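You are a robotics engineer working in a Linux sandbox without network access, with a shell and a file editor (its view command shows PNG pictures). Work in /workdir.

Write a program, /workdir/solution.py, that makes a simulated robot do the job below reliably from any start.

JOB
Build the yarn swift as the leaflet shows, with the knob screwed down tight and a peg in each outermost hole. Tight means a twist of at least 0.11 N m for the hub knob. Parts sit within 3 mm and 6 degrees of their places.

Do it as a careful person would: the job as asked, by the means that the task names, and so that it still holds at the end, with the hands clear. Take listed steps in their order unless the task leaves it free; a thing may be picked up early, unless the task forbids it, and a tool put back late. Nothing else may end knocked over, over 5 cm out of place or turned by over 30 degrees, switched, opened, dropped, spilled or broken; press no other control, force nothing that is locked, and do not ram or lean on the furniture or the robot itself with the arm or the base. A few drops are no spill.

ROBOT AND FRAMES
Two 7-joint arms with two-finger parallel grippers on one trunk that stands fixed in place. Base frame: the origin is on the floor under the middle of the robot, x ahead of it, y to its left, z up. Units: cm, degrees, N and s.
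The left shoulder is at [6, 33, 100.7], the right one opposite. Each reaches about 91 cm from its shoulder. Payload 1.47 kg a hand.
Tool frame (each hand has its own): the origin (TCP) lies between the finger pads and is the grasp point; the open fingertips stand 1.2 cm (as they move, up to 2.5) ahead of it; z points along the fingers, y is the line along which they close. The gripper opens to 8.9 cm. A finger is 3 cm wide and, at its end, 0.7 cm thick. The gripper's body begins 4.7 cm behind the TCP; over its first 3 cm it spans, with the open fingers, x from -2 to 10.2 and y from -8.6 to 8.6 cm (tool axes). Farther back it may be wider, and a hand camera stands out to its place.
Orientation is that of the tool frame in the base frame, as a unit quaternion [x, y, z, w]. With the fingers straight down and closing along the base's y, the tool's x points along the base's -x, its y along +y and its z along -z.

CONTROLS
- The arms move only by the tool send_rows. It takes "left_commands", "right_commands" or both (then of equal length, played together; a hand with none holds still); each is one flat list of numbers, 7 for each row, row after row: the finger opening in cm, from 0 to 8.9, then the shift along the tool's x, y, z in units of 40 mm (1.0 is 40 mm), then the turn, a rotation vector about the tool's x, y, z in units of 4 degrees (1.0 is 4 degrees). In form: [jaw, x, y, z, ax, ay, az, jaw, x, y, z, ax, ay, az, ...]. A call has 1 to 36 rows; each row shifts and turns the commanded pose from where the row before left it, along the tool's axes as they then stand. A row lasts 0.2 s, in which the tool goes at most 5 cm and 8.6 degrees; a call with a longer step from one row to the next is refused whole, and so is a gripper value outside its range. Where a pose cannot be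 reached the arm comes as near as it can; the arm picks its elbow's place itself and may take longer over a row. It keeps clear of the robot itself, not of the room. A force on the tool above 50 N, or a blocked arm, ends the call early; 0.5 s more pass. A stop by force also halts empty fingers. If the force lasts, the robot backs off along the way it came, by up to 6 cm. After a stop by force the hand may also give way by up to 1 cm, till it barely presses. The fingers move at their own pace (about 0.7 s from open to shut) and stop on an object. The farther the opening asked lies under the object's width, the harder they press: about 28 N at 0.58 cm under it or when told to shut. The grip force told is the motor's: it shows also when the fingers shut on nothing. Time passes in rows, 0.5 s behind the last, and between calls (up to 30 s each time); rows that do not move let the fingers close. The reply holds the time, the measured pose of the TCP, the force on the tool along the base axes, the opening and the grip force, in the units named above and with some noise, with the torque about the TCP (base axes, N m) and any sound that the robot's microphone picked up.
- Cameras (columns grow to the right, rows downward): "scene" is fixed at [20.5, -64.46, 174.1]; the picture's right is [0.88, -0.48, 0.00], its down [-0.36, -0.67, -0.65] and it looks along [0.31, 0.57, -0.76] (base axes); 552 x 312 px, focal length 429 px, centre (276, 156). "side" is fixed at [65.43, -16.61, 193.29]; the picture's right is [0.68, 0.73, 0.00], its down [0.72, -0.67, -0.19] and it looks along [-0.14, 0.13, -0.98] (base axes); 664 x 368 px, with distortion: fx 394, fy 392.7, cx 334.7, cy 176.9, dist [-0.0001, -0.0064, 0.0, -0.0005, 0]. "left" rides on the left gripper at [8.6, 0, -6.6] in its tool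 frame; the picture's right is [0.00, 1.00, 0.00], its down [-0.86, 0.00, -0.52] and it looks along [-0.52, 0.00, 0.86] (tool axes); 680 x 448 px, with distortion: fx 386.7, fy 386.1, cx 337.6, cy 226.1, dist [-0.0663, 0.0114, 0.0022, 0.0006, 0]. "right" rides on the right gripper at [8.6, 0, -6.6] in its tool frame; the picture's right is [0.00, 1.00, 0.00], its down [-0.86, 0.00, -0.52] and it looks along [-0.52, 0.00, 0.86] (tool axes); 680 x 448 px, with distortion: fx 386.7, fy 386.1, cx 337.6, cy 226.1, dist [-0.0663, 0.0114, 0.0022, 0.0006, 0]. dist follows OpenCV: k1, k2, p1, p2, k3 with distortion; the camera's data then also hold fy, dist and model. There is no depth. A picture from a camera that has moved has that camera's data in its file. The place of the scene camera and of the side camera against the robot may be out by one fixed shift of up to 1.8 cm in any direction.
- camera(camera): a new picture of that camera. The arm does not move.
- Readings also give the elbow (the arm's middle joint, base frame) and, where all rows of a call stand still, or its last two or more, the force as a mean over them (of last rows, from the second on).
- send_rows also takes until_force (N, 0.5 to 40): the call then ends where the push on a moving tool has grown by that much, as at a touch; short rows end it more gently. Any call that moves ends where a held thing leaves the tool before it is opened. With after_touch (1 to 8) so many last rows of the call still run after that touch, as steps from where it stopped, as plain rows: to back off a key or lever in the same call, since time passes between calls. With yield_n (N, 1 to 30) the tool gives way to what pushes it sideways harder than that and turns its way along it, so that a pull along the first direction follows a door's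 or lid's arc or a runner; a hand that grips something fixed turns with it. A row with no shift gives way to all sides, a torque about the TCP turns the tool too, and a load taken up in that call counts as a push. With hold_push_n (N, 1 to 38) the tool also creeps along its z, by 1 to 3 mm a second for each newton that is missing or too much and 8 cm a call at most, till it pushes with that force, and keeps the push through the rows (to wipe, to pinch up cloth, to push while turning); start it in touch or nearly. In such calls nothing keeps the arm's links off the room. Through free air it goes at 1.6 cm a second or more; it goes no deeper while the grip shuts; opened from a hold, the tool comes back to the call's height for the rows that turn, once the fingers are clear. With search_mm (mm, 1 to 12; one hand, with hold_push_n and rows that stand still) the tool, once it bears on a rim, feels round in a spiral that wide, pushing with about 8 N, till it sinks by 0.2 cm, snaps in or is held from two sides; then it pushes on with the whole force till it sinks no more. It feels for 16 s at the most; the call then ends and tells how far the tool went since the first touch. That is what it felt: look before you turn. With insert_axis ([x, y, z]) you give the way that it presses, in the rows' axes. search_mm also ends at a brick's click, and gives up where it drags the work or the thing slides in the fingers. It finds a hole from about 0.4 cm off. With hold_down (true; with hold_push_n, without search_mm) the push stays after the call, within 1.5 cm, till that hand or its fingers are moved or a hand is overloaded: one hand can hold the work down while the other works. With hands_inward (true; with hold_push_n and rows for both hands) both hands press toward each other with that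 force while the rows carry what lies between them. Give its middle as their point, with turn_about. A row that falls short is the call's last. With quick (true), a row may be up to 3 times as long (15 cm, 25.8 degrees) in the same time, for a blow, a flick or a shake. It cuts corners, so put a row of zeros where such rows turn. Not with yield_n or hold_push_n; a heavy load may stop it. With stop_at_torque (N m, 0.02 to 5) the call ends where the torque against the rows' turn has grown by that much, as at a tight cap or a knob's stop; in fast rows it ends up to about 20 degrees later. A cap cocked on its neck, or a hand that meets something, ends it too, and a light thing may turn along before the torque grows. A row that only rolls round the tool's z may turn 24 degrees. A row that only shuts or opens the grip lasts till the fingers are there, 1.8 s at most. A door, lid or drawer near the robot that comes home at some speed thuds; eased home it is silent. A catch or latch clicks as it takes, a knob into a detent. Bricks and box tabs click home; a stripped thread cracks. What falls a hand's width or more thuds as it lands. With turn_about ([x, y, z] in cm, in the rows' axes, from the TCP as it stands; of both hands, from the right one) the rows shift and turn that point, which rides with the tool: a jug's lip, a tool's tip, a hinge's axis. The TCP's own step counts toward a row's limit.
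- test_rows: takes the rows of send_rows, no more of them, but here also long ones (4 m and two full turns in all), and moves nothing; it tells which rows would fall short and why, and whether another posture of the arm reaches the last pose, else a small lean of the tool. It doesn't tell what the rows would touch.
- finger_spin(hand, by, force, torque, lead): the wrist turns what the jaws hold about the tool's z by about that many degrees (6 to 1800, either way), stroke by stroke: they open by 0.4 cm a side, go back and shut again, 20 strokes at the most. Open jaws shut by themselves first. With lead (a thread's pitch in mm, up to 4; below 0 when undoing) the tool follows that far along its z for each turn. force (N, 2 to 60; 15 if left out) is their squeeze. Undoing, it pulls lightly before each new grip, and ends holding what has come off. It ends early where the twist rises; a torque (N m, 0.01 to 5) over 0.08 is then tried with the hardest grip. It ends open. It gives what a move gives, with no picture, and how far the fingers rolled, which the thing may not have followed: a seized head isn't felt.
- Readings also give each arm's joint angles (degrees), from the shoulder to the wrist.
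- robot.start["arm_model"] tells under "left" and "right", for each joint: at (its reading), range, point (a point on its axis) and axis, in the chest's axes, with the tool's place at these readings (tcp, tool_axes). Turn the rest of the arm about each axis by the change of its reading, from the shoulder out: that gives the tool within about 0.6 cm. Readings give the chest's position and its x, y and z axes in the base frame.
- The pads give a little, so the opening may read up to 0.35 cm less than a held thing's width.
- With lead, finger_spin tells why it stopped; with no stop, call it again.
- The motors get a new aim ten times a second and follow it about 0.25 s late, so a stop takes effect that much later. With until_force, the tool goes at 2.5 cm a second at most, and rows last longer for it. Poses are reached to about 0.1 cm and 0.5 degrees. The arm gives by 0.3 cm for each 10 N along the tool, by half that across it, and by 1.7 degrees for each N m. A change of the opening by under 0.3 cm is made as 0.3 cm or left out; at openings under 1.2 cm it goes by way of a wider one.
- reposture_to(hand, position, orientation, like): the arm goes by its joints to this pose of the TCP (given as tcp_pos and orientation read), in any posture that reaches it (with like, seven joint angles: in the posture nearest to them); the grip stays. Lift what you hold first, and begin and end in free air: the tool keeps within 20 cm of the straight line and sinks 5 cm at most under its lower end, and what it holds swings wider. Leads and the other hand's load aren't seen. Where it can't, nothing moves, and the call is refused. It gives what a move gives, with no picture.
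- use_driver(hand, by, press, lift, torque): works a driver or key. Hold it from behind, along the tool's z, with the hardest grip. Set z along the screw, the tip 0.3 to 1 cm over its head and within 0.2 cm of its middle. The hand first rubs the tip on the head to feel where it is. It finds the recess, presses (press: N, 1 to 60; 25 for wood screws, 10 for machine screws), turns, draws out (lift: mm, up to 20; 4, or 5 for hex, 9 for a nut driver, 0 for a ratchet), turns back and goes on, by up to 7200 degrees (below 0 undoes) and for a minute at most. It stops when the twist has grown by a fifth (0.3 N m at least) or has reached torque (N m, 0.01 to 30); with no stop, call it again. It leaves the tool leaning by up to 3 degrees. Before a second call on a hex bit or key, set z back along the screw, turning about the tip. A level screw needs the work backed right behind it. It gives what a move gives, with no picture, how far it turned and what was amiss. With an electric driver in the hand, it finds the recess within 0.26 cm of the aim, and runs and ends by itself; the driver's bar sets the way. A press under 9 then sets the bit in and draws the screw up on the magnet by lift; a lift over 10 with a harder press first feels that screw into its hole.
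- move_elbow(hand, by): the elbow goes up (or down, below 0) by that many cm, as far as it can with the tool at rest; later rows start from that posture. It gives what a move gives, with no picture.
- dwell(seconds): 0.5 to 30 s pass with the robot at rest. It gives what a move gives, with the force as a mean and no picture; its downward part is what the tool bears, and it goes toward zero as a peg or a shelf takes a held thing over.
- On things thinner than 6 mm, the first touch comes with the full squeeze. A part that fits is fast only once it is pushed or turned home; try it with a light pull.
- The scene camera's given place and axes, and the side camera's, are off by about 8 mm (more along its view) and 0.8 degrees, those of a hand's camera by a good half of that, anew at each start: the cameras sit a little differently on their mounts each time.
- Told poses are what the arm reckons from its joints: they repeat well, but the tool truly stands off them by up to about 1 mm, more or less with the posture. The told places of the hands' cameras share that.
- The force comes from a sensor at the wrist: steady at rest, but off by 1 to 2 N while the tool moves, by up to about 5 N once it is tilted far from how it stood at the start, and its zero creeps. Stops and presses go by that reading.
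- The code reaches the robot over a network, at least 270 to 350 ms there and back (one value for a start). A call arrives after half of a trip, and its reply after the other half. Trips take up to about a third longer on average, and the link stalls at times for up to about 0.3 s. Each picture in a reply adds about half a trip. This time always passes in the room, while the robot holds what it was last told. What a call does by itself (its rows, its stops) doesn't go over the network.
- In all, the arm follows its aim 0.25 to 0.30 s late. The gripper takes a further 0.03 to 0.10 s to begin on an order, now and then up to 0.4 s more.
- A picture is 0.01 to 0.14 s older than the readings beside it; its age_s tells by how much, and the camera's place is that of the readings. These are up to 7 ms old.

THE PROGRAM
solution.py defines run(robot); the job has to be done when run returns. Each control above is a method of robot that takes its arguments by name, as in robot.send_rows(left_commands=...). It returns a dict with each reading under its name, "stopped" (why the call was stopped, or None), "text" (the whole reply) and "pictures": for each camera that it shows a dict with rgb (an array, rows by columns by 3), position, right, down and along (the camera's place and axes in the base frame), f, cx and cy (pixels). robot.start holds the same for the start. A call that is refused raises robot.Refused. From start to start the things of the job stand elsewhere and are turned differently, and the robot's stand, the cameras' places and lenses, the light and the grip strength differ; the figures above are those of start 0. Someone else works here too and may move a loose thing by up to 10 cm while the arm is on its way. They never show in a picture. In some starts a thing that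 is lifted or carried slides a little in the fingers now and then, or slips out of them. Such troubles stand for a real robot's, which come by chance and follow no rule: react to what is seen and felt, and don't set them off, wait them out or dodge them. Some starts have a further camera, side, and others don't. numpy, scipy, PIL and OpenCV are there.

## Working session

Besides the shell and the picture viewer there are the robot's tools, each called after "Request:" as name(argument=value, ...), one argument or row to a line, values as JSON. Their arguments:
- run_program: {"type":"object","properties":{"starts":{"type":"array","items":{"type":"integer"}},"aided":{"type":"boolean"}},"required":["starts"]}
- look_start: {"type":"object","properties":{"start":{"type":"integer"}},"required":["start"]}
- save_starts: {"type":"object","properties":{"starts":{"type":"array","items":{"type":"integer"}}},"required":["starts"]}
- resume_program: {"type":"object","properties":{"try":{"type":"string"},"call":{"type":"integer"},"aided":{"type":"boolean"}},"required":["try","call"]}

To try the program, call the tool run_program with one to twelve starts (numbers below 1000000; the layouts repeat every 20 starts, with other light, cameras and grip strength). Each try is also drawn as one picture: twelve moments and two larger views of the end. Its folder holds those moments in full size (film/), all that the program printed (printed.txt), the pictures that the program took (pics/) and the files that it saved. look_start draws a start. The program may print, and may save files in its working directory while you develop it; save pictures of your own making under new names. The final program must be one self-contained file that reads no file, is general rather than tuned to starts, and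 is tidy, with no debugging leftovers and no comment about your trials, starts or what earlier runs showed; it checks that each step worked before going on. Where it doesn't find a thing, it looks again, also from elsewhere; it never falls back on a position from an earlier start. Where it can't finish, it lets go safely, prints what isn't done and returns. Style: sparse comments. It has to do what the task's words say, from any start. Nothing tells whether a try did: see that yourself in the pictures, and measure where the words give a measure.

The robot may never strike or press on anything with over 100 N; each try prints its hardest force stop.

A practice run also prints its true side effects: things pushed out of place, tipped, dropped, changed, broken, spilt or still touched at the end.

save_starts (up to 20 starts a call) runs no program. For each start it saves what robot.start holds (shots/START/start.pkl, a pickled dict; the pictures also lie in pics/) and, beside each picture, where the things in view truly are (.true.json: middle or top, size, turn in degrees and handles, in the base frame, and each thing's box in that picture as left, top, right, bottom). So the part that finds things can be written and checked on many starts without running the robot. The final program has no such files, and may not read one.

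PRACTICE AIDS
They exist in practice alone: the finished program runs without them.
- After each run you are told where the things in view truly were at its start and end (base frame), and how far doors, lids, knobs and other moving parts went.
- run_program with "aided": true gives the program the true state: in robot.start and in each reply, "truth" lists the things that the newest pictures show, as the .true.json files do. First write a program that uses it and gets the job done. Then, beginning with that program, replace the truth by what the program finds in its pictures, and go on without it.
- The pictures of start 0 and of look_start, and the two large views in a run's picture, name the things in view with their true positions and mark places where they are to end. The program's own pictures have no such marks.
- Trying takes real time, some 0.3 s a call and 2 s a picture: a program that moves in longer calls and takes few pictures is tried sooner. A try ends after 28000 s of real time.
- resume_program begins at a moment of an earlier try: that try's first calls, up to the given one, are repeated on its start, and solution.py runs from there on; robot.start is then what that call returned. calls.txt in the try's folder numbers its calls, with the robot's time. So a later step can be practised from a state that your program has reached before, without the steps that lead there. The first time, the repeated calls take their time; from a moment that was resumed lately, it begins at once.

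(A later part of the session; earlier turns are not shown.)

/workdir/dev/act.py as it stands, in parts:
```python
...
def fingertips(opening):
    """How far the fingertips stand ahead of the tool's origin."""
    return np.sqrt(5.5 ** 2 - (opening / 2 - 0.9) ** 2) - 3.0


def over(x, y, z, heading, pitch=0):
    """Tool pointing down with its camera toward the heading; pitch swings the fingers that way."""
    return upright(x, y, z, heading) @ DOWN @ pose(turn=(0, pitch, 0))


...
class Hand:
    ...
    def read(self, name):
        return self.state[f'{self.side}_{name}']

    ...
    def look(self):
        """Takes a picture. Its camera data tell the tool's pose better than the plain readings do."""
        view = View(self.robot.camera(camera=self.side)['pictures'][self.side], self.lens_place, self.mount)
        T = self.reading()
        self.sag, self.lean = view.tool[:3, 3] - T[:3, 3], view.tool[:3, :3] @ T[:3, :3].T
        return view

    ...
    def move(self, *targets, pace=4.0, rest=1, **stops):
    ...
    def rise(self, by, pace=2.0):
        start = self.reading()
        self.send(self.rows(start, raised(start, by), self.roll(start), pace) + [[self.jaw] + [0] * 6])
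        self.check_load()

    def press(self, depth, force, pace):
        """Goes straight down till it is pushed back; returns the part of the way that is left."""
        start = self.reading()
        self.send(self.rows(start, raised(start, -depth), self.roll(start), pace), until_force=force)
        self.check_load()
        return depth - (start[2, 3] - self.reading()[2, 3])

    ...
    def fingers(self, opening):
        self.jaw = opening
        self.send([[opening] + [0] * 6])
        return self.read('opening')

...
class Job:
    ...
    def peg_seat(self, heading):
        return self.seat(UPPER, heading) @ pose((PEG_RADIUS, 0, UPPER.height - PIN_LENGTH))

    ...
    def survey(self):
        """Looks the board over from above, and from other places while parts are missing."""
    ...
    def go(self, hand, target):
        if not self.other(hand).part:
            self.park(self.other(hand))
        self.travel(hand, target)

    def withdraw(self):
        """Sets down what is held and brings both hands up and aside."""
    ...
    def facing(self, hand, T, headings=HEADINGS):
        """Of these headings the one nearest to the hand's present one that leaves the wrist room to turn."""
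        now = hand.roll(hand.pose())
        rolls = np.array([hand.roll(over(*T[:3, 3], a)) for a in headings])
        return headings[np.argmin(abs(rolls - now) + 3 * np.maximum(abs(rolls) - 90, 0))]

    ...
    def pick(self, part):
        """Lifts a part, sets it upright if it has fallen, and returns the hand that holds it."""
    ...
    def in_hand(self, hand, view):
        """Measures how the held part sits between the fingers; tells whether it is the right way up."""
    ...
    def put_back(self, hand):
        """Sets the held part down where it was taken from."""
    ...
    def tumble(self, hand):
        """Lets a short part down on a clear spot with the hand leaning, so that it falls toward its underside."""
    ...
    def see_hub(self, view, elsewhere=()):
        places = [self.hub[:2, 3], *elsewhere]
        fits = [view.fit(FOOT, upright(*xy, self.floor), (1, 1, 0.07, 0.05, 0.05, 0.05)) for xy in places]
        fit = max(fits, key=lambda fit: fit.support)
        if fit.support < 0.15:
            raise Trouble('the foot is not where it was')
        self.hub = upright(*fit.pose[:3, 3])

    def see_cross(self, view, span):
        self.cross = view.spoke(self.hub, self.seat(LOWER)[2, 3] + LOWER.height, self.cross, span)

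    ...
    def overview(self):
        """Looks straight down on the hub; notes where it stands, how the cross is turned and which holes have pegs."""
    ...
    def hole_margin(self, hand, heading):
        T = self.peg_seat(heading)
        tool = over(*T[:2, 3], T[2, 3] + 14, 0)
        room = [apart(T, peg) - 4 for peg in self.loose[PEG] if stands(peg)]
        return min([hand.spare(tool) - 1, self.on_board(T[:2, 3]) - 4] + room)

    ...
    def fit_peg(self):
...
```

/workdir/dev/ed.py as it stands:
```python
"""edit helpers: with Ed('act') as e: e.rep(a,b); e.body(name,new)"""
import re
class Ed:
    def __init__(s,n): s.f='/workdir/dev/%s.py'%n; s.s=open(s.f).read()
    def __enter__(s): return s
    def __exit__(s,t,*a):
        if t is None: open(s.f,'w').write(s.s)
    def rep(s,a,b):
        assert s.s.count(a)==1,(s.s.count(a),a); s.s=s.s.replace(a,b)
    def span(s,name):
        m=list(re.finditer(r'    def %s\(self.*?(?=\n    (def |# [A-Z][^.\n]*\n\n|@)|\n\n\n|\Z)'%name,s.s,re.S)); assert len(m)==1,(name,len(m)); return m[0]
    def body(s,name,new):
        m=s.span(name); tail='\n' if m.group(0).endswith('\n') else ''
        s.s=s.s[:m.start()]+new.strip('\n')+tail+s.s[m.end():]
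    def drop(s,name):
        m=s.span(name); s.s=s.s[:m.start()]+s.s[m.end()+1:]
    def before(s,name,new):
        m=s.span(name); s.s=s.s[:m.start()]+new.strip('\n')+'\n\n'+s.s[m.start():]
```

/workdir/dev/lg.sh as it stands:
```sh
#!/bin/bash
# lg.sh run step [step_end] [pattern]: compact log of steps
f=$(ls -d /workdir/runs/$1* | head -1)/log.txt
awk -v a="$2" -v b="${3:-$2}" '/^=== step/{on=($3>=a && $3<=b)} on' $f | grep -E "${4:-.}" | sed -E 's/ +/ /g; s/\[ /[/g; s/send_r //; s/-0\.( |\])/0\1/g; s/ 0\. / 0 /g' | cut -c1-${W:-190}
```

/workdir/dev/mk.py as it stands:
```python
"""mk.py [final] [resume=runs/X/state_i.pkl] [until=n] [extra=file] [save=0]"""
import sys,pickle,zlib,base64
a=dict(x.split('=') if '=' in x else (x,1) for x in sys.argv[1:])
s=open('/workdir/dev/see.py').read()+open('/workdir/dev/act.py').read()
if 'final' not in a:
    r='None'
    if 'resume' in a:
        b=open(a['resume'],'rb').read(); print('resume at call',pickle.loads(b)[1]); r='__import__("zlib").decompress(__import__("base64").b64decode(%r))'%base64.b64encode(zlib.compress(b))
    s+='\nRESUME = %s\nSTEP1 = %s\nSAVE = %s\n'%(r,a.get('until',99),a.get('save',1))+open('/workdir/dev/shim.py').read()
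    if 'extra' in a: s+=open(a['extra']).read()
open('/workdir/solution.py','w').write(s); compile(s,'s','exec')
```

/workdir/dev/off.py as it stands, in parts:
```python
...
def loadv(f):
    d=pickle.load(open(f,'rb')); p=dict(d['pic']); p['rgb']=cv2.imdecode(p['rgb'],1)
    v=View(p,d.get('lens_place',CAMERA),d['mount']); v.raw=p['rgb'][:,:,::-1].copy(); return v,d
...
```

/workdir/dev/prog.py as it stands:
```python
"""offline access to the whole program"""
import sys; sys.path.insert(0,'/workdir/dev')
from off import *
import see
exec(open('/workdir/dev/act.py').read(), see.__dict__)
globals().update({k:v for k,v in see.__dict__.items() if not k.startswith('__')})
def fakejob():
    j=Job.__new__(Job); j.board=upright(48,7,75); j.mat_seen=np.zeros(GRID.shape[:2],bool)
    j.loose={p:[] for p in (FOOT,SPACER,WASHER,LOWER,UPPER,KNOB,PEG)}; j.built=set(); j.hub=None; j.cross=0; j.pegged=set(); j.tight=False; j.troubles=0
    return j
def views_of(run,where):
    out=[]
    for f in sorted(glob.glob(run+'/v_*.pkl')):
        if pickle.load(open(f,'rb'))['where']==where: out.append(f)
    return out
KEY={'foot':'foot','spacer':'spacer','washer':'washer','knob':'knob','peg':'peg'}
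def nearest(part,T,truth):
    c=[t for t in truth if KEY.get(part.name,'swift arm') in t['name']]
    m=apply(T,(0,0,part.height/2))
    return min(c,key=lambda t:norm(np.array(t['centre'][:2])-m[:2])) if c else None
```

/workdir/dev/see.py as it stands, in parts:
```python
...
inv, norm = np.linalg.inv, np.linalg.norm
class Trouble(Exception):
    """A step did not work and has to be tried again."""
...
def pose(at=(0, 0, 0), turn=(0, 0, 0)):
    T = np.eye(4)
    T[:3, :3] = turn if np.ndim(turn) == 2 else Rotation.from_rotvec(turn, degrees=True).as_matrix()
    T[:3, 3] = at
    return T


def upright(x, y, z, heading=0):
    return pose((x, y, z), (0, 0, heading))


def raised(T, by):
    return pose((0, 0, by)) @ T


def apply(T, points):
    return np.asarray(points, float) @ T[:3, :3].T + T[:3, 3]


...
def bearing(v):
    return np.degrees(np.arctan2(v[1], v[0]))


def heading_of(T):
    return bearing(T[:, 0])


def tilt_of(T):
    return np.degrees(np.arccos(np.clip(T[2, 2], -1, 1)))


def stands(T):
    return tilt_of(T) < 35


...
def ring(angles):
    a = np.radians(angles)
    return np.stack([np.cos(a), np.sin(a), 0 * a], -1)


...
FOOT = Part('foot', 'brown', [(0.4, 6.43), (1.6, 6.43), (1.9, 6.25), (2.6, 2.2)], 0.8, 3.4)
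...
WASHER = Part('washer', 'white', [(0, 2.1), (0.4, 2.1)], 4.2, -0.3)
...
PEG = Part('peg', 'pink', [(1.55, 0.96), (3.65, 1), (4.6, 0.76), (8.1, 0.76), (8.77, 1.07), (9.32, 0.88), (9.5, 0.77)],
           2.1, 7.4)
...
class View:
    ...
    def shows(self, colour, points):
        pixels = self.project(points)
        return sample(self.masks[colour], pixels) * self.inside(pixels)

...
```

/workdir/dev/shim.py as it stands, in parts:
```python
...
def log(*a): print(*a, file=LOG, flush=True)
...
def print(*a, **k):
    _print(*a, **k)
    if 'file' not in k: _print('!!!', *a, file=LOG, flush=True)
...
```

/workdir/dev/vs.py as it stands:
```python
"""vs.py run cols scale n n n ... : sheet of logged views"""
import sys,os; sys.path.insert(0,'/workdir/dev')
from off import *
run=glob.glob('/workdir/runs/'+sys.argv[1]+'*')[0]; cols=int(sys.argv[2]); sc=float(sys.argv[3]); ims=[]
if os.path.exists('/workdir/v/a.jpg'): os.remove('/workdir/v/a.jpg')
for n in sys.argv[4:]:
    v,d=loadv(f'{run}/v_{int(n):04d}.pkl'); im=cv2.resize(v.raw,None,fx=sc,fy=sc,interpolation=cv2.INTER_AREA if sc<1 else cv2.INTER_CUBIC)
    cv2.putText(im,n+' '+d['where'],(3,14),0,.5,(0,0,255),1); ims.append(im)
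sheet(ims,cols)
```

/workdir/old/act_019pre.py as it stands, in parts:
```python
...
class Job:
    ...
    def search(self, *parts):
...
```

```bash
cd /workdir; cat > /tmp/t30.py <<'E'
import sys; sys.path.insert(0,'/workdir/dev')
from prog import *
import os
for run in sorted(glob.glob('/workdir/runs/019*')+glob.glob('/workdir/runs/021*')):
  for f in views_of(run,'overview'):
    v,d=loadv(f)
    P=[t for t in d['truth'] if 'peg' in t['name'] and 84<t['centre'][2]<87]
    if not P: continue
    j=fakejob(); j.board[2,3]=d['floor']; j.hub=d['hub']; j.cross=d['cross']; j.see_hub(v); j.see_cross(v,90)
    collar = 0.7 * ring(np.arange(0, 360, 30)) + (0, 0, 2.6)
    out=[]
    for k in range(4):
        seat=j.peg_seat(j.cross+90*k)
        if v.shows('pink',apply(seat,collar)).mean()>.5:
            fit=v.fit(PEG,seat,(0.15,0.15,0.3,10,10,0.1),2.0); t=nearest(PEG,seat,d['truth'])
            D=inv(seat)@fit.pose
            out.append('%.1f/%.1f/%.2f su%.2f (t%d z%.1f)'%(tilt_of(fit.pose),norm(apply(D,(0,0,9))[:2]),D[2,3],fit.support,t['tilt'],t['centre'][2]))
    print(os.path.basename(run),f[-8:-4],out)
E
python /tmp/t30.py
```

```text
019_start10 0221 ['0.3/0.1/-0.17 su0.42 (t0 z85.4)']
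019_start10 0246 ['0.3/0.2/-0.14 su0.43 (t0 z85.5)', '0.2/0.0/-0.03 su0.83 (t0 z85.5)']
019_start10 0252 ['1.0/0.7/-0.10 su0.71 (t0 z85.5)', '0.9/0.4/-0.08 su0.49 (t0 z85.5)']
019_start10 0271 ['0.9/0.4/-0.13 su0.77 (t0 z85.5)', '0.7/0.2/-0.09 su0.47 (t0 z85.5)', '0.3/0.3/-0.06 su0.80 (t0 z85.5)']
019_start10 0278 ['0.2/0.2/-0.05 su0.61 (t0 z85.5)', '0.6/0.1/0.02 su0.43 (t0 z85.5)', '0.2/0.2/0.09 su0.73 (t0 z85.5)']
019_start10 0302 ['0.3/0.2/-0.14 su0.37 (t0 z85.5)', '0.4/0.1/-0.06 su0.72 (t0 z85.5)', '0.4/0.3/-0.10 su0.43 (t0 z85.5)', '0.5/0.1/-0.13 su0.76 (t0 z85.5)']
019_start17 0243 ['1.1/0.1/-0.12 su0.76 (t0 z85.5)']
019_start17 0266 ['0.9/0.1/-0.07 su0.77 (t0 z85.5)', '1.1/0.1/-0.16 su0.49 (t0 z85.4)']
019_start17 0272 ['0.9/0.3/-0.09 su0.74 (t0 z85.5)', '0.9/0.5/-0.10 su0.44 (t0 z85.5)']
019_start17 0293 ['0.9/0.1/-0.10 su0.78 (t0 z85.5)', '0.6/0.1/-0.10 su0.49 (t0 z85.5)', '0.9/0.2/-0.11 su0.80 (t0 z85.5)']
019_start17 0300 ['0.4/0.4/-0.02 su0.50 (t0 z85.5)', '0.4/0.1/0.08 su0.71 (t0 z85.5)', '1.6/0.7/-0.15 su0.41 (t0 z85.5)']
019_start17 0320 ['0.8/0.1/-0.05 su0.82 (t0 z85.5)', '0.6/0.1/-0.08 su0.50 (t0 z85.5)', '0.8/0.2/-0.08 su0.83 (t0 z85.5)', '0.6/0.3/-0.17 su0.41 (t0 z85.5)']
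019_start19 0204 ['0.5/0.2/-0.15 su0.37 (t1 z85.4)']
019_start19 0225 ['0.2/0.1/-0.16 su0.43 (t0 z85.4)', '0.9/0.0/-0.13 su0.79 (t0 z85.5)']
019_start19 0232 ['1.2/0.6/-0.28 su0.66 (t0 z85.5)', '0.5/0.2/-0.11 su0.41 (t0 z85.5)']
019_start19 0258 ['0.6/0.0/-0.00 su0.79 (t0 z85.5)', '0.7/0.4/-0.22 su0.44 (t0 z85.5)', '0.8/0.0/-0.03 su0.80 (t0 z85.5)']
019_start19 0265 ['0.2/0.4/0.02 su0.74 (t0 z85.5)', '1.2/0.1/-0.23 su0.48 (t0 z85.5)', '0.9/0.6/0.01 su0.76 (t0 z85.5)']
019_start19 0285 ['0.7/0.1/-0.02 su0.73 (t0 z85.5)', '0.2/0.3/-0.08 su0.46 (t0 z85.5)', '0.8/0.1/-0.23 su0.75 (t0 z85.5)', '0.5/0.3/-0.02 su0.38 (t0 z85.5)']
021_start1 0427 ['1.0/0.0/-0.21 su0.75 (t0 z85.5)']
021_start1 0447 ['0.5/0.1/-0.23 su0.43 (t0 z85.5)', '0.5/0.2/-0.08 su0.82 (t0 z85.5)']
021_start1 0454 ['0.4/0.2/-0.16 su0.55 (t0 z85.5)', '1.0/0.5/-0.15 su0.76 (t0 z85.5)']
021_start1 0497 ['1.1/0.2/-0.17 su0.83 (t0 z85.5)', '0.3/0.1/-0.14 su0.56 (t0 z85.5)', '0.6/0.1/-0.10 su0.48 (t0 z85.5)']
021_start1 0503 ['1.0/0.1/-0.27 su0.43 (t0 z85.5)', '0.7/0.3/-0.10 su0.79 (t0 z85.5)', '0.8/0.5/-0.17 su0.81 (t0 z85.5)']
021_start1 0537 ['0.7/0.4/-0.19 su0.41 (t0 z85.5)', '1.2/0.1/-0.17 su0.75 (t0 z85.5)', '0.3/0.2/-0.10 su0.50 (t0 z85.5)', '0.5/0.1/-0.12 su0.81 (t0 z85.5)']
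021_start6 0546 ['5.5/0.9/-0.05 su0.40 (t0 z85.5)']
021_start6 0573 ['11.4/1.7/0.13 su0.33 (t0 z85.5)', '0.9/0.1/-0.15 su0.76 (t0 z85.5)']
021_start6 0607 ['0.3/0.1/-0.11 su0.44 (t0 z85.5)', '0.7/0.0/-0.08 su0.77 (t0 z85.5)', '0.6/0.1/-0.02 su0.56 (t0 z85.5)']
021_start6 0613 ['0.7/0.1/-0.07 su0.71 (t0 z85.5)', '0.6/0.5/-0.08 su0.49 (t0 z85.5)', '12.7/2.1/0.17 su0.31 (t14 z86.4)']
021_start6 0654 ['7.1/1.1/-0.04 su0.12 (t14 z86.4)', '0.6/0.0/-0.07 su0.75 (t0 z85.5)', '0.5/0.4/-0.12 su0.49 (t0 z85.5)', '0.4/0.1/-0.07 su0.75 (t0 z85.5)']
```

```bash
cd /workdir; W=175 dev/lg.sh 021_start6 3 3 | sed -n '/#29[5-9]/,/#32[0-4]/p' | grep -v see_hub | head -60
```

```text
 #295 635s r n=10 [37.8, -65.86, 107.22] F [-0.1, 0.7, 0.0] open 8.83 j [-44, -4, -2, 104, 0, 80, -26] 
 #296 639s l n=13 [47.32, 21.32, 86.8] F [-0.4, -0.1, 0.3] open 4.61 j [-16, 1, 32, 134, -1, 46, 14] 
#297 look l in hover [47.42 21.4 86.81] hd -2.7 tilt 0.2
 refit tch up [51.01 21.44 75.19] hd -2.3 tilt 0.0 d [-0.19 0.15 0.07] [-0.01 0.33 0.19] sc 850 su 0.33 h 4 true [51.0, 21.4] z 75.3 yaw 178.0 tilt 0
 refit tch up [51.08 21.42 75.32] hd -2.3 tilt 0.1 d [0.08 -0.01 -0.02] [-0.01 -0.13 -0.02] sc 807 su 0.30 h 4 true [51.0, 21.4] z 75.3 yaw 178.0 tilt 0
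 #298 641s l n=2 [47.41, 21.46, 87.07] F [0.0, -0.5, 0.2] open 4.61 j [-16, 0, 32, 134, 0, 46, 14] 
#299 look l in hover [47.49 21.5 87.08] hd -2.3 tilt 0.4
 refit tch up [51.03 21.42 75.28] hd -2.2 tilt 0.1 d [-0.05 -0.01 -0.04] [0 0.01 0.07] sc 794 su 0.32 h 4 true [51.0, 21.4] z 75.3 yaw 178.0 tilt 0
 refit tch up [51.07 21.41 75.33] hd -2.2 tilt 0.1 d [0.03 0 -0.01] [0 -0.09 -0.02] sc 801 su 0.32 h 4 true [51.0, 21.4] z 75.3 yaw 178.0 tilt 0
 #300 643s l n=3 [47.35, 21.51, 81.66] F [-0.2, -0.4, 0.2] open 4.61 j [-16, 8, 31, 137, -6, 37, 18] 
 #301 646s l n=12 [47.28, 21.57, 78.15] F [0.0, -0.1, 0.4] open 4.61 j [-14, 13, 28, 138, -12, 31, 22] 
 #302 648s l n=1 [47.29, 21.58, 78.16] F [0.0, 0.0, 0.4] open 2.8 j [-14, 13, 28, 138, -12, 31, 22] 
 #303 649s l n=5 [47.34, 21.59, 81.15] F [-0.2, 0.0, -0.9] open 2.8 j [-15, 8, 30, 137, -7, 36, 18] 
#304 look l in pick [47.45 21.63 81.15] hd -2.2 tilt 0.3
 HELD tch up [3.65 0.07 1.96] tilt 0
 in_hand tch up [51.09 21.51 78.27] hd -2.4 tilt 0.3 d [-0.06 0.04 -0.03] [0. 0.09 -0.15] sc 505 su 0.04 h 1 true [51.1, 21.4] z 78.2 yaw 178.0 tilt 0
 in_hand tch up [50.98 21.47 77.67] hd -1.8 tilt 8.1 d [-0.17 0 -0.62] [-0.02 -7.96 0.32] sc 272 su 0.02 h 2 true [51.1, 21.4] z 78.2 yaw 178.0 tilt 0
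 #305 654s l n=13 [44.91, -1.15, 89.47] F [-0.2, -0.2, -1.1] open 2.8 j [3, 24, 42, 104, -13, 66, 35] 
#306 look l in align [44.99 -1.11 89.51] hd -15.2 tilt 8.1
 HELD tch up [3.65 0.03 2.01] tilt 8
 in_hand tch up [47.87 -1.89 85.56] hd -14.7 tilt 0.1 d [-0.01 0 0 ] [0.03 0.03 0.17] sc 281 su 0.02 h 2 true [48.2, -2.0] z 83.6 yaw 165.0 tilt 8
 in_hand tch up [47.86 -1.89 85.56] hd -14.7 tilt 0.1 d [-0.02 0 0 ] [0.03 0.02 0.17] sc 281 su 0.02 h 2 true [48.2, -2.0] z 83.6 yaw 165.0 tilt 8
 #307 655s l n=2 [44.83, -0.7, 88.12] F [0.1, -0.3, -0.6] open 2.8 j [3, 24, 42, 106, -14, 64, 35] 
#308 look l in align [44.94 -0.7 88.2 ] hd -15.7 tilt 7.8
 HELD tch up [3.59 0.01 2.03] tilt 8
 in_hand tch up [47.83 -1.49 84.27] hd -15.5 tilt 0.2 d [0. 0.02 -0.01] [0.02 -0.07 -0.27] sc 249 su 0.02 h 2 true [48.1, -1.6] z 82.4 yaw 164.0 tilt 8
 in_hand tch up [47.83 -1.49 84.27] hd -15.5 tilt 0.2 d [0 0.02 -0.01] [0.02 -0.08 -0.28] sc 249 su 0.02 h 2 true [48.1, -1.6] z 82.4 yaw 164.0 tilt 8
 #309 659s l n=25 [44.85, -0.77, 86.94] F [-0.2, 0.0, 0.7] open 2.8 j [3, 25, 41, 106, -15, 62, 35] STOP stopped in row 11 (left hand): FORCE; the com
 #310 661s l n=3 [44.85, -0.69, 88.46] F [-0.1, -0.2, -0.8] open 2.8 j [3, 24, 42, 106, -14, 64, 34] 
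#311 look l in align [44.95 -0.67 88.43] hd -15.7 tilt 7.8
 HELD tch up [3.59 0.05 1.97] tilt 8
 in_hand tch up [47.84 -1.45 84.5 ] hd -15.5 tilt 0.3 d [-0.01 0 0 ] [0.03 -0.02 -0.01] sc 248 su 0.02 h 2 true [48.1, -1.6] z 82.7 yaw 164.0 tilt 8
 in_hand tch up [47.84 -1.45 84.5 ] hd -15.5 tilt 0.3 d [-0.01 0 0 ] [0.03 -0.02 -0.01] sc 248 su 0.02 h 2 true [48.1, -1.6] z 82.7 yaw 164.0 tilt 8
 #312 665s l n=27 [44.89, -0.73, 86.94] F [-0.2, 0.0, 0.7] open 2.8 j [4, 25, 41, 106, -14, 62, 35] STOP stopped in row 13 (left hand): FORCE; the com
 #313 666s l n=3 [44.88, -0.71, 88.6] F [-0.3, -0.2, -1.1] open 2.8 j [3, 24, 42, 105, -13, 64, 34] 
#314 look l in align [44.95 -0.68 88.59] hd -15.7 tilt 7.8
 HELD tch up [3.59 0.03 2.03] tilt 8
 in_hand tch up [47.83 -1.47 84.66] hd -15.5 tilt 0.3 d [-0.01 0 0 ] [0.03 0 0.01] sc 249 su 0.02 h 2 true [48.1, -1.6] z 82.8 yaw 164.0 tilt 8
 in_hand tch up [47.83 -1.47 84.66] hd -15.5 tilt 0.3 d [-0.01 0 0 ] [0.03 0 0.01] sc 249 su 0.02 h 2 true [48.1, -1.6] z 82.8 yaw 164.0 tilt 8
 #315 668s l n=2 [44.84, -0.78, 88.13] F [-0.2, -0.1, -1.0] open 2.8 j [4, 25, 41, 105, -13, 64, 35] 
#316 look l in align [44.97 -0.75 88.19] hd -15.2 tilt 8.3
 HELD tch up [3.57 0 2. ] tilt 9
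 in_hand tch up [47.83 -1.53 84.24] hd -14.7 tilt 0.4 d [0.01 -0.02 0.01] [0.03 0.08 0.28] sc 275 su 0.02 h 2 true [48.1, -1.6] z 82.2 yaw 165.0 tilt 9
 in_hand tch up [47.83 -1.53 84.24] hd -14.7 tilt 0.4 d [0.02 -0.02 0.01] [0.03 0.07 0.28] sc 274 su 0.02 h 2 true [48.1, -1.6] z 82.2 yaw 165.0 tilt 9
 #317 672s l n=25 [44.82, -0.73, 86.92] F [-0.5, -0.2, -0.3] open 2.8 j [4, 26, 41, 106, -14, 63, 35] STOP stopped in row 10 (left hand): FORCE; the com
 #318 673s l n=3 [44.79, -0.76, 88.55] F [-0.1, -0.2, -0.8] open 2.8 j [4, 24, 41, 105, -13, 65, 34] 
!!! Trying to put on the arm with the notch up: the arm with the notch up does not go onto the post
 #319 677s l n=15 [47.99, 21.5, 81.63] F [-0.2, -0.3, -0.7] open 2.8 j [-15, 14, 30, 128, -7, 48, 17] 
 #320 682s l n=19 [48.08, 21.48, 78.96] F [0.6, -0.7, 1.0] open 2.8 j [-16, 18, 31, 129, -11, 44, 20] 
```

```bash
cd /workdir; cat > /tmp/t31.py <<'E'
import glob,re
for f in sorted(glob.glob('/workdir/runs/019*/log.txt')+glob.glob('/workdir/runs/02*/log.txt')):
    L=open(f).read().splitlines(); n=''
    for i,l in enumerate(L):
        if l.startswith('#'): n=l.split()[0]
        if 'in_hand' in l and 'in_hand' in L[i+1] and 'in_hand' not in L[i-1]:
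            g=lambda l:(int(re.search(r' sc (\d+)',l).group(1)),int(re.search(r' h (\d+)',l).group(1)))
            (a,ha),(b,hb)=g(l),g(L[i+1])
            if b>1.15*a+10 or hb>ha: print(f.split('/')[-2],n,l.split()[1:3][0],a,ha,b,hb,re.sub(r'\s+',' ',re.search(r' d (.*) sc',L[i+1]).group(1)),L[i-1].strip())
E
python /tmp/t31.py; grep -c tumble runs/02*/log.txt; grep -h any_way runs/021*/log.txt | cut -c1-170 | head -40
```

```text
019_start10 #141 h 263 0 589 2 [-0.14 -0.01 -0.95] [-0. 5.97 -0.09] HELD h down [ 3.59 -0.    3.04] tilt 174
021_start6 #304 tch 505 1 272 2 [-0.17 -0. -0.62] [-0.02 -7.96 0.32] HELD tch up [3.65 0.07 1.96] tilt 0
runs/020_start19/log.txt:0
runs/021_start1/log.txt:0
runs/021_start11/log.txt:0
runs/021_start6/log.txt:0
runs/022_start6/log.txt:0
    any_way knob seed [39.65 26.92] [38.73 27.27 76.89] hd -177.2 tilt 83.7 axis [0.99 0.1  0.11] sc 150 su 0.75 true [40.0, 27.3] z 74.7 yaw -84.0 tilt 86
    any_way peg seed [38.  -9.6] [35.43 -3.75 76.21] hd -78.6 tilt 89.3 axis [ 0.39 -0.92 -0.01] sc 78 su 0.50 true [37.5, -8.0] z 74.8 yaw 25.0 tilt 89
    any_way peg seed [38.  -8.4] [35.53 -3.33 76.32] hd -62.5 tilt 89.8 axis [ 0.42 -0.91 -0.  ] sc 87 su 0.58 true [37.5, -8.0] z 74.8 yaw 25.0 tilt 89
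    any_way peg seed [38.  -8.4] [35.52 -3.38 75.95] hd -63.4 tilt 88.4 axis [ 0.4  -0.92 -0.03] sc 117 su 0.79 true [37.5, -8.0] z 74.8 yaw 25.0 tilt 89
    any_way peg seed [37.8 -8.8] [35.5  -4.28 76.07] hd -79.1 tilt 86.6 axis [ 0.37 -0.93 -0.06] sc 102 su 0.65 true [37.5, -8.0] z 74.8 yaw 25.0 tilt 89
    any_way peg seed [45.  5.] [46.   -0.69 75.61] hd 94.8 tilt 88.7 axis [-0.17  0.99 -0.02] sc 140 su 0.90 true [45.4, 4.5] z 75.2 yaw -148.0 tilt 89
    any_way peg seed [38.  -8.6] [35.74 -3.85 75.95] hd -79.0 tilt 86.5 axis [ 0.37 -0.93 -0.06] sc 110 su 0.74 true [37.5, -8.0] z 74.8 yaw 25.0 tilt 89
    any_way peg seed [45.6  5.4] [46.28 -0.16 75.75] hd -85.4 tilt 87.5 axis [-0.16  0.99  0.04] sc 137 su 0.91 true [45.4, 4.5] z 75.2 yaw -148.0 tilt 89
    any_way peg seed [45.4  5.4] [46.3   0.06 75.97] hd 94.8 tilt 89.4 axis [-0.17  0.99 -0.01] sc 126 su 0.83 true [45.4, 4.5] z 75.2 yaw -148.0 tilt 89
    any_way peg seed [38.2 -9. ] [35.59 -3.98 76.48] hd 119.0 tilt 88.0 axis [ 0.47 -0.88  0.04] sc 68 su 0.45 true [37.5, -8.0] z 74.8 yaw 25.0 tilt 89
    any_way peg seed [ 41.8 -22.4] [ 46.86 -21.93  75.84] hd -176.6 tilt 86.0 axis [-0.99 -0.12 -0.07] sc 126 su 0.89 true [42.6, -22.1] z 74.8 yaw 96.0 tilt 89
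    any_way peg seed [ 41.8 -22.4] [ 47.36 -21.72  76.09] hd 3.1 tilt 89.5 axis [-0.99 -0.11  0.01] sc 123 su 0.84 true [42.6, -22.1] z 74.8 yaw 96.0 tilt 89
    any_way peg seed [ 55.  -15.8] [ 54.98 -21.48  75.99] hd 90.0 tilt 89.6 axis [-0.    1.   -0.01] sc 145 su 0.92 true [54.9, -16.2] z 75.1 yaw 5.0 tilt 89
    any_way peg seed [ 41.8 -22.4] [ 47.38 -21.86  76.18] hd 2.8 tilt 89.1 axis [-1.   -0.1   0.02] sc 107 su 0.70 true [42.6, -22.1] z 74.8 yaw 96.0 tilt 89
    any_way peg seed [ 41.8 -22.4] [ 47.35 -21.92  76.03] hd 2.9 tilt 88.7 axis [-0.99 -0.1   0.02] sc 130 su 0.87 true [42.6, -22.1] z 74.8 yaw 96.0 tilt 89
    any_way peg seed [ 54.8 -16. ] [ 54.89 -21.56  75.63] hd 89.9 tilt 89.7 axis [ 0.    1.   -0.01] sc 140 su 0.93 true [54.9, -16.2] z 75.1 yaw 5.0 tilt 89
    any_way peg seed [ 55.  -15.8] [ 54.95 -21.47  76.27] hd -90.0 tilt 85.5 axis [-0.    1.    0.08] sc 125 su 0.80 true [54.9, -16.2] z 75.1 yaw 5.0 tilt 89
```

```bash
cd /workdir; grep -l 'any_way knob' runs/021*/log.txt; W=150 dev/lg.sh 021_start1/ 5 5 2>/dev/null | head -1; awk '/^=== step 5/,/^=== step 6/' runs/021_start1/log.txt | sed -E 's/ +/ /g' | sed -n '/any_way knob/,$p' | grep -v see_hub | cut -c1-160 | head -50
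```

```text
runs/021_start1/log.txt
 any_way knob seed [39.65 26.92] [38.73 27.27 76.89] hd -177.2 tilt 83.7 axis [0.99 0.1 0.11] sc 150 su 0.75 true [40.0, 27.3] z 74.7 yaw -84.0 tilt 86
 #302 673s send_r l n=9 [39.97, 27.4, 83.69] F [0.3, -0.1, 0.8] open 4.79 j [-34, -15, 45, 152, 17, 40, 3] 
#303 look l in hover [39.98 27.38 83.7 ] hd 5.9 tilt 0.1
 refit knob [38.64 27.28 76.75] hd -178.0 tilt 85.5 d [-0.12 -0.02 -0.1 ] [-1.22 -1.73 0. ] sc 211 su 0.89 h 0 true [40.0, 27.3] z 74.7 yaw -84.0 tilt 86
 #304 675s send_r l n=2 [39.85, 27.36, 82.01] F [0.2, -0.1, 0.6] open 4.79 j [-35, -12, 46, 153, 15, 36, 3] 
 #305 678s send_r l n=12 [39.88, 27.38, 78.49] F [0.2, 0.6, 0.3] open 4.79 j [-39, -3, 49, 155, 5, 27, 10] 
 #306 680s send_r l n=1 [39.88, 27.38, 78.5] F [0.1, 0.5, 0.5] open 2.97 j [-39, -3, 49, 155, 5, 27, 10] 
 #307 681s send_r l n=5 [39.91, 27.34, 81.6] F [0.1, 0.3, 0.0] open 2.9 j [-38, -11, 50, 154, 15, 35, 2] 
 #308 684s send_r l n=10 [39.83, 27.38, 107.24] F [0.0, 0.1, 0.4] open 2.9 j [-33, -32, 31, 124, 16, 84, -3] 
 #309 687s repost l n=0 [49.04, 58.08, 107.42] F [0.8, 0.3, -0.3] open 2.97 j [-30, -22, 0, 153, 1, -11, -1] 
 #310 691s send_r l n=12 [48.96, 57.99, 81.25] F [0.7, 0.4, -0.2] open 2.9 j [-30, 34, 0, 152, 0, -67, 0] 
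 #311 697s send_r l n=34 [48.98, 57.99, 77.86] F [0.6, 0.3, 0.1] open 2.9 j [-30, 43, 0, 149, 0, -72, 0] STOP stopped in row 26 (left hand): FORCE; the com
 #312 698s send_r l n=1 [48.98, 57.98, 77.86] F [0.3, -0.1, 0.1] open 4.79 j [-30, 43, 0, 149, 0, -72, 0] 
 #313 700s send_r l n=5 [48.95, 57.98, 83.89] F [0.6, 0.4, -0.6] open 4.79 j [-30, 28, -1, 155, 0, -63, 0] 
 #314 703s send_r l n=9 [48.89, 57.96, 107.31] F [0.7, 0.0, -0.2] open 4.79 j [-30, -23, 0, 154, 2, -11, -2] 
 #315 706s repost l n=0 [50.3, 58.69, 107.28] F [0.3, 0.3, -0.1] open 4.79 j [-30, 7, 0, 92, 0, 82, 0] 
 #316 708s send_r l n=6 [50.27, 58.75, 87.52] F [0.1, 0.2, 0.3] open 4.79 j [-30, 14, 0, 115, 0, 51, 0] 
#317 look l in hover [50.28 58.76 87.57] hd 29.9 tilt 0.1
 refit knob [49.66 58.42 75.38] hd -0.0 tilt 0.0 d [-0.63 -0.3 0. ] [ 0. 0. -0.] sc 154 su 0.82 h 0 true [49.7, 58.3] z 75.3 yaw -36.0 tilt 0
 refit knob [49.66 58.42 75.38] hd 0.0 tilt 0.0 d [-0. -0. -0.] [0. 0. 0.] sc 154 su 0.83 h 0 true [49.7, 58.3] z 75.3 yaw -36.0 tilt 0
 #318 710s send_r l n=2 [49.62, 58.46, 83.5] F [0.0, 0.1, 0.2] open 4.79 j [-30, 17, -1, 119, 0, 44, 0] 
#319 look l in hover [49.65 58.46 83.52] hd 30.0 tilt 0.0
 refit knob [49.66 58.43 75.4 ] hd 0.0 tilt 0.0 d [0.01 0.01 0.02] [0. 0. 0.] sc 186 su 0.79 h 0 true [49.7, 58.3] z 75.3 yaw -36.0 tilt 0
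 refit knob [49.65 58.42 75.38] hd 0.0 tilt 0.0 d [-0.01 -0.01 0. ] [ 0. 0. -0.] sc 186 su 0.79 h 0 true [49.7, 58.3] z 75.3 yaw -36.0 tilt 0
 #320 712s send_r l n=2 [49.6, 58.39, 81.99] F [0.1, 0.2, 0.3] open 4.79 j [-30, 18, -1, 120, 0, 42, 0] 
 #321 715s send_r l n=12 [49.64, 58.45, 78.52] F [0.3, 0.3, 0.4] open 4.79 j [-29, 22, -1, 120, 0, 37, -1] 
 #322 716s send_r l n=1 [49.62, 58.44, 78.52] F [0.0, 0.2, 0.5] open 2.9 j [-30, 22, -1, 120, 0, 37, -1] 
 #323 718s send_r l n=5 [49.6, 58.43, 81.53] F [0.2, 0.3, 0.0] open 2.9 j [-29, 19, -1, 120, 0, 41, -1] 
#324 look l in pick [49.61 58.41 81.51] hd 29.9 tilt 0.0
 HELD knob [0.07 0.06 2.01] tilt 0
 in_hand knob [49.6 58.47 78.35] hd 29.9 tilt 0.0 d [ 0.03 0.05 -0.01] [-0.01 0.02 0. ] sc 126 su 0.38 h 0 true [49.7, 58.4] z 78.3 yaw -36.0 tilt 0
 in_hand knob [49.59 58.46 78.33] hd 29.9 tilt 0.0 d [ 0.02 0.05 -0.02] [-0.01 0.05 0. ] sc 125 su 0.38 h 0 true [49.7, 58.4] z 78.3 yaw -36.0 tilt 0
 #325 724s send_r l n=21 [35.69, 14.38, 89.0] F [0.3, 0.2, 0.1] open 2.9 j [6, -19, 26, 148, 11, 50, -6] 
#326 look l in align [35.71 14.33 89.04] hd -29.9 tilt 0.2
 HELD knob [0.01 0.03 1.94] tilt 0
 in_hand knob [35.75 14.36 85.87] hd -29.9 tilt 0.2 d [-0.01 0. 0.01] [ 0. 0. -0.] sc 125 su 0.38 h 0 true [35.7, 14.3] z 85.8 yaw -96.0 tilt 0
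 in_hand knob [35.75 14.36 85.88] hd -29.9 tilt 0.2 d [-0. 0. 0.01] [ 0. 0. -0.] sc 125 su 0.38 h 0 true [35.7, 14.3] z 85.8 yaw -96.0 tilt 0
 #327 726s send_r l n=3 [35.45, 14.5, 87.45] F [0.4, 0.3, 0.2] open 2.9 j [6, -18, 26, 150, 11, 47, -6] 
#328 look l in align [35.45 14.48 87.5 ] hd -29.9 tilt 0.2
 HELD knob [ 0.02 -0.05 2. ] tilt 0
 in_hand knob [35.5 14.5 84.34] hd -29.9 tilt 0.1 d [ 0. -0. 0.] [-0. 0.01 0. ] sc 126 su 0.38 h 0 true [35.5, 14.5] z 84.3 yaw -96.0 tilt 0
 in_hand knob [35.5 14.5 84.34] hd -29.9 tilt 0.1 d [ 0. -0. 0.] [-0. 0.03 0. ] sc 126 su 0.38 h 0 true [35.5, 14.5] z 84.3 yaw -96.0 tilt 0
 #329 730s send_r l n=9 [35.49, 14.55, 86.27] F [0.7, 1.1, 0.5] open 2.9 j [6, -16, 27, 150, 10, 44, -6] 
 #330 790s finger l n=0 [35.51, 14.44, 85.98] F [0.2, 0.2, 0.1] open 4.32 j [15, -14, 17, 150, 5, 44, -2] {'fingers rolled': 900.0, 'strokes': 7} 
 #331 792s send_r l n=4 [35.49, 14.5, 91.88] F [0.3, 0.4, 0.1] open 4.59 j [16, -21, 16, 146, 6, 55, -3] 
#332 look l in over_hub [35.52 14.45 91.86] hd -29.8 tilt 0.3
 #333 794s send_r l n=2 [35.5, 14.46, 89.58] F [0.1, 0.0, 0.7] open 4.59 j [16, -18, 16, 148, 7, 51, -3] 
 #334 797s send_r l n=14 [35.5, 14.54, 85.51] F [0.2, 0.2, 0.4] open 4.59 j [15, -14, 17, 151, 6, 42, -2] 
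 #335 858s finger l n=0 [35.55, 14.46, 85.27] F [-0.2, 0.1, 0.3] open 4.29 j [18, -12, 14, 150, 5, 43, -2] {'fingers rolled': 900.0, 'strokes': 7} 
 #336 860s send_r l n=5 [35.51, 14.49, 91.3] F [0.3, 0.1, 0.0] open 4.59 j [18, -19, 13, 145, 6, 55, -3] 
```

```bash
cd /workdir; cp dev/act.py old/act_r21.py; cp dev/see.py old/see_r21.py; python - <<'E'
import sys; sys.path.insert(0,'dev')
from ed import Ed
with Ed('act') as e:
    e.rep("""            if part is FOOT or stands(hand.source) and self.in_hand(hand, hand.look()):
                return hand
            self.tumble(hand)
""","""            if stands(hand.source):
                if part is not FOOT:
                    self.in_hand(hand, hand.look())
                return hand
            self.tumble(hand)
""")
    e.rep('''"""Measures how the held part sits between the fingers; tells whether it is the right way up."""''','''"""Measures how the held part sits between the fingers."""''')
    e.rep("""                raise Trouble('the spacer slid in the fingers')
            return True
""","""                raise Trouble('the spacer slid in the fingers')
            return
""")
    e.rep("or len(free.holes) > len(firm.holes) else firm","or free.holes and not firm.holes else firm")
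    e.rep("""        hand.held = inv(view.tool) @ fit.pose
        return True
""","""        hand.held = inv(view.tool) @ fit.pose
""")
    e.rep("""                raise Trouble(f'the fingers met something on the way to the {part.name}')
""","""                raise Trouble(f'the fingers met something on the way to the {part.name}')
        if T[2, 3] + part.height < self.floor + 0.7 and stands(T):
            # The fingers ride up over a flat part on the bare mat unless they start in touch with the mat.
            hand.fingers(part.width + 0.6)
            hand.press(0.6, 2, 0.04)
""")
    e.rep("over(-4, 0, 30, 0, 31)","over(-4, 0, 36, 0, 31)")
    e.rep("int(abs(turn) / 7) + 2","int(abs(turn) / 4) + 2")
    e.rep("""    def fit_peg(self):
        if not self.pegged:
            self.overview()
""","""    def fit_peg(self):
        if len(self.pegged) == 4:
            return self.straighten_pegs()
        if not self.pegged:
            self.overview()
""")
    e.body('has_pegs','''
    def leaning_pegs(self, view):
        """The seats of the pegs that lean in their holes, each with the way it leans."""
        leaning = []
        for k in self.pegged:
            seat = self.peg_seat(self.cross + 90 * k)
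            guesses = [seat] + [seat @ pose(turn=10 * axis) for axis in ring(np.arange(0, 360, 60))]
            fit = max((view.fit(PEG, T, (0.15, 0.15, 0.3, 5, 5, 0.1)) for T in guesses), key=lambda fit: fit.score)
            if tilt_of(fit.pose) > 5:
                leaning.append((seat, bearing(fit.pose[:, 2])))
        return leaning

    def straighten_pegs(self):
        """Brings the fingers loosely round each leaning peg, so that it stands up and sinks home."""
        for seat, lean in self.leaning_pegs(self.overview()):
            hand = max(self.hands, key=lambda hand: self.hole_margin(hand, heading_of(seat)))
            hand.jaw = 8.9
            grip = over(*apply(seat, (0, 0, PEG.grip - 1 + fingertips(PEG.width))), self.facing(hand, seat, lean + np.array([90, 270])))
            self.go(hand, raised(grip, 5))
            if hand.press(5, 3, 0.3) > 0.3:
                raise Trouble('the fingers met something on the way to a leaning peg')
            for opening in (5, 3.5, PEG.width + 0.3, PEG.width + 1.5):
                hand.fingers(opening)
            hand.rise(6, pace=1.5)

    def has_pegs(self, count):
        view = self.overview()
        return len(self.pegged) >= count and (count < 4 or not self.leaning_pegs(view))
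''')
E
cat > /tmp/t30.py <<'E'
import sys; sys.path.insert(0,'/workdir/dev')
from prog import *
import os
for run in sorted(glob.glob('/workdir/runs/019*')+glob.glob('/workdir/runs/021*')):
  for f in views_of(run,'overview')[-3:]:
    v,d=loadv(f)
    P=[t for t in d['truth'] if 'peg' in t['name'] and 84<t['centre'][2]<87]
    if not P: continue
    j=fakejob(); j.board[2,3]=d['floor']; j.hub=d['hub']; j.cross=d['cross']; j.see_hub(v); j.see_cross(v,90)
    collar = 0.7 * ring(np.arange(0, 360, 30)) + (0, 0, 2.6)
    j.pegged={k for k in range(4) if v.shows('pink',apply(j.peg_seat(j.cross+90*k),collar)).mean()>.5}
    t=time.time(); L=j.leaning_pegs(v)
    print(os.path.basename(run),f[-8:-4],len(j.pegged),[(s[:2,3],round(a)) for s,a in L],[(t['centre'],t['tilt']) for t in P if t['tilt']>2],'%.1fs'%(time.time()-t))
E
python /tmp/t30.py; grep -n 'state_2\|=== step [23]' runs/021_start6/log.txt; grep -n 'washer' runs/021_start6/log.txt | sed -n '1,40p' | grep -n '!!!' | head -3; sed -n '130,140p' runs/021_start6/calls.txt | cut -c1-100
```

```text
019_start10 0271 3 [] [] 0.7s
019_start10 0278 3 [] [] 0.7s
019_start10 0302 4 [] [] 0.9s
019_start17 0293 3 [] [] 0.7s
019_start17 0300 3 [] [] 0.7s
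019_start17 0320 4 [] [] 0.9s
019_start19 0258 3 [(array([36.47, -2.5 ]), -140)] [] 0.7s
019_start19 0265 3 [] [] 0.7s
019_start19 0285 4 [] [] 0.9s
021_start1 0497 3 [] [] 0.7s
021_start1 0503 3 [] [] 0.7s
021_start1 0537 4 [] [] 0.9s
021_start6 0607 3 [] [] 0.7s
021_start6 0613 3 [(array([36.24,  8.65]), -68)] [([36.3, 7.3, 86.4], 14)] 0.7s
021_start6 0654 4 [(array([36.21,  8.56]), -69)] [([36.3, 7.3, 86.4], 14)] 0.9s
193:=== step 2 put on the washer at call 120
450:=== step 3 put on the arm with the notch up at call 264
11:215:!!! Trying to put on the washer: the washer slipped out of the fingers
18:257:!!! Trying to put on the washer: the fingers did not close on the washer
25:300:!!! Trying to put on the washer: the fingers did not close on the washer
130 288.2 s send_rows
131 289.7 s send_rows
132 291.3 s send_rows
133 292.6 s send_rows
134 294.9 s send_rows
135 298.1 s reposture_to
136 302.5 s send_rows
137 302.8 s camera
138 305.0 s send_rows
139 305.3 s camera
140 308.0 s send_rows
```

```bash
cd /workdir; python dev/vs.py 019_start19 1 1.0 258
```

```text
(no output)
```

View /workdir/v/a.jpg

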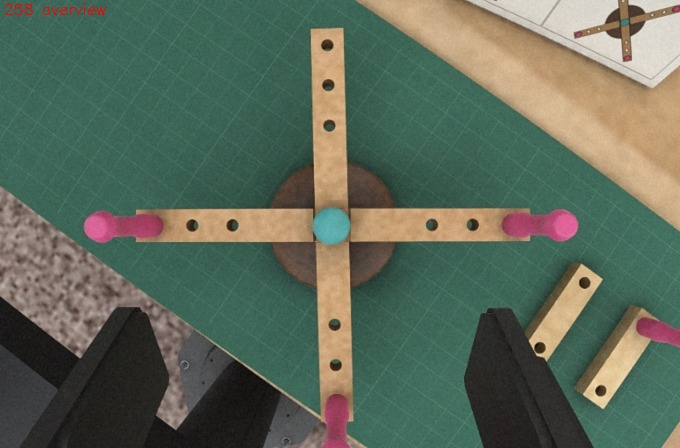

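```bash
cd /workdir; python - <<'E'
import sys; sys.path.insert(0,'dev')
from ed import Ed
with Ed('act') as e:
    e.body('leaning_pegs','''
    def leaning_pegs(self, view):
        """The seats of the pegs that lean in their holes, each with the way it leans."""
        leaning = []
        for k in self.pegged:
            seat = self.peg_seat(self.cross + 90 * k)
            straight = view.fit(PEG, seat, (0.15, 0.15, 0.15, 1, 1, 0.1))
            fits = [view.fit(PEG, seat @ pose(turn=10 * axis), (0.15, 0.15, 0.3, 5, 5, 0.1))
                    for axis in ring(np.arange(0, 360, 60))]
            best = max(fits, key=lambda fit: fit.score)
            if tilt_of(best.pose) > 5 and best.score > 1.15 * straight.score:
                leaning.append((seat, bearing(best.pose[:, 2])))
        return leaning
''')
E
python /tmp/t30.py | grep array
cat > /tmp/x_washer.py <<'E'
def attempt(self, name, step, done):
    self.withdraw(); self.survey()
    for i in range(10):
        try:
            hand = self.pick(WASHER); log('PICKED', i, hand.side, hand.read('opening'))
            hand.move(raised(hand.pose(), 10) @ upright(0, 0, 0, 40), pace=3); self.in_hand(hand, hand.look())
            hand.source = pose((0.6, 1.0 * (-1) ** i, 0)) @ hand.source @ upright(0, 0, 0, 25 * (-1) ** i)
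            self.put_back(hand)
        except Trouble as why:
            print(i, why); self.withdraw(); self.survey()
    return False
Job.attempt = attempt
E
python dev/mk.py resume=runs/021_start6/state_2.pkl extra=/tmp/x_washer.py save=0
```

```text
021_start6 0613 3 [(array([36.24,  8.65]), -68)] [([36.3, 7.3, 86.4], 14)] 0.7s
021_start6 0654 4 [(array([36.21,  8.56]), -69)] [([36.3, 7.3, 86.4], 14)] 0.9s
resume at call 120
```

Request:
resume_program(
  try="021_start6",
  call=135,
  aided=true,
)

```text
start 6: the program ran to its end; ended at 634 s after 186 calls; force stops 0; side effects: none; picture: runs/023_start6/film.png
truly, at the start (base frame, cm): swift foot middle [52.4, -4.9, 79.5], turned -87.0 degrees; hub spacer middle [50.5, -37.4, 76.4], turned -102.0 degrees; slip washer middle [41.6, -32.3, 76.3], turned 90.0 degrees; swift arm middle [51.7, 25.7, 76.2], turned 180.0 degrees; swift arm middle [51.7, 33.7, 76.2], turned 180.0 degrees; skein peg middle [51.1, -24.3, 80.1], turned 90.0 degrees; skein peg middle [59.1, -24.3, 80.1], turned 90.0 degrees; skein peg middle [51.1, -32.3, 80.1], turned 90.0 degrees; skein peg middle [59.1, -32.3, 80.1], turned 90.0 degrees; hub knob middle [38.8, 9.5, 76.5], turned -130.0 degrees; swift project board middle [51.1, 0.7, 75.4], turned -90.0 degrees
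truly, at the end (base frame, cm): swift foot middle [47.4, -1.5, 79.5], turned -82.0 degrees; hub spacer middle [47.5, -1.5, 79.0], turned -47.0 degrees; slip washer middle [51.4, -15.4, 75.5], turned 138.0 degrees; swift arm middle [51.7, 25.7, 76.2], turned 180.0 degrees; swift arm middle [51.7, 33.7, 76.2], turned 180.0 degrees; skein peg middle [51.1, -24.3, 80.1], turned 90.0 degrees; skein peg middle [59.1, -24.3, 80.1], turned 90.0 degrees; skein peg middle [51.1, -32.4, 80.1], turned 88.0 degrees; skein peg middle [59.1, -32.3, 80.1], turned 90.0 degrees; hub knob middle [38.8, 9.5, 76.5], turned -130.0 degrees
Not done: stand the foot, put on the spacer, put on the washer, put on the arm with the notch up, put on the arm with the notch down, screw down the knob, put in peg 1, put in peg 2, put in peg 3, put in peg 4
calls 306 clock 634 real 448
```

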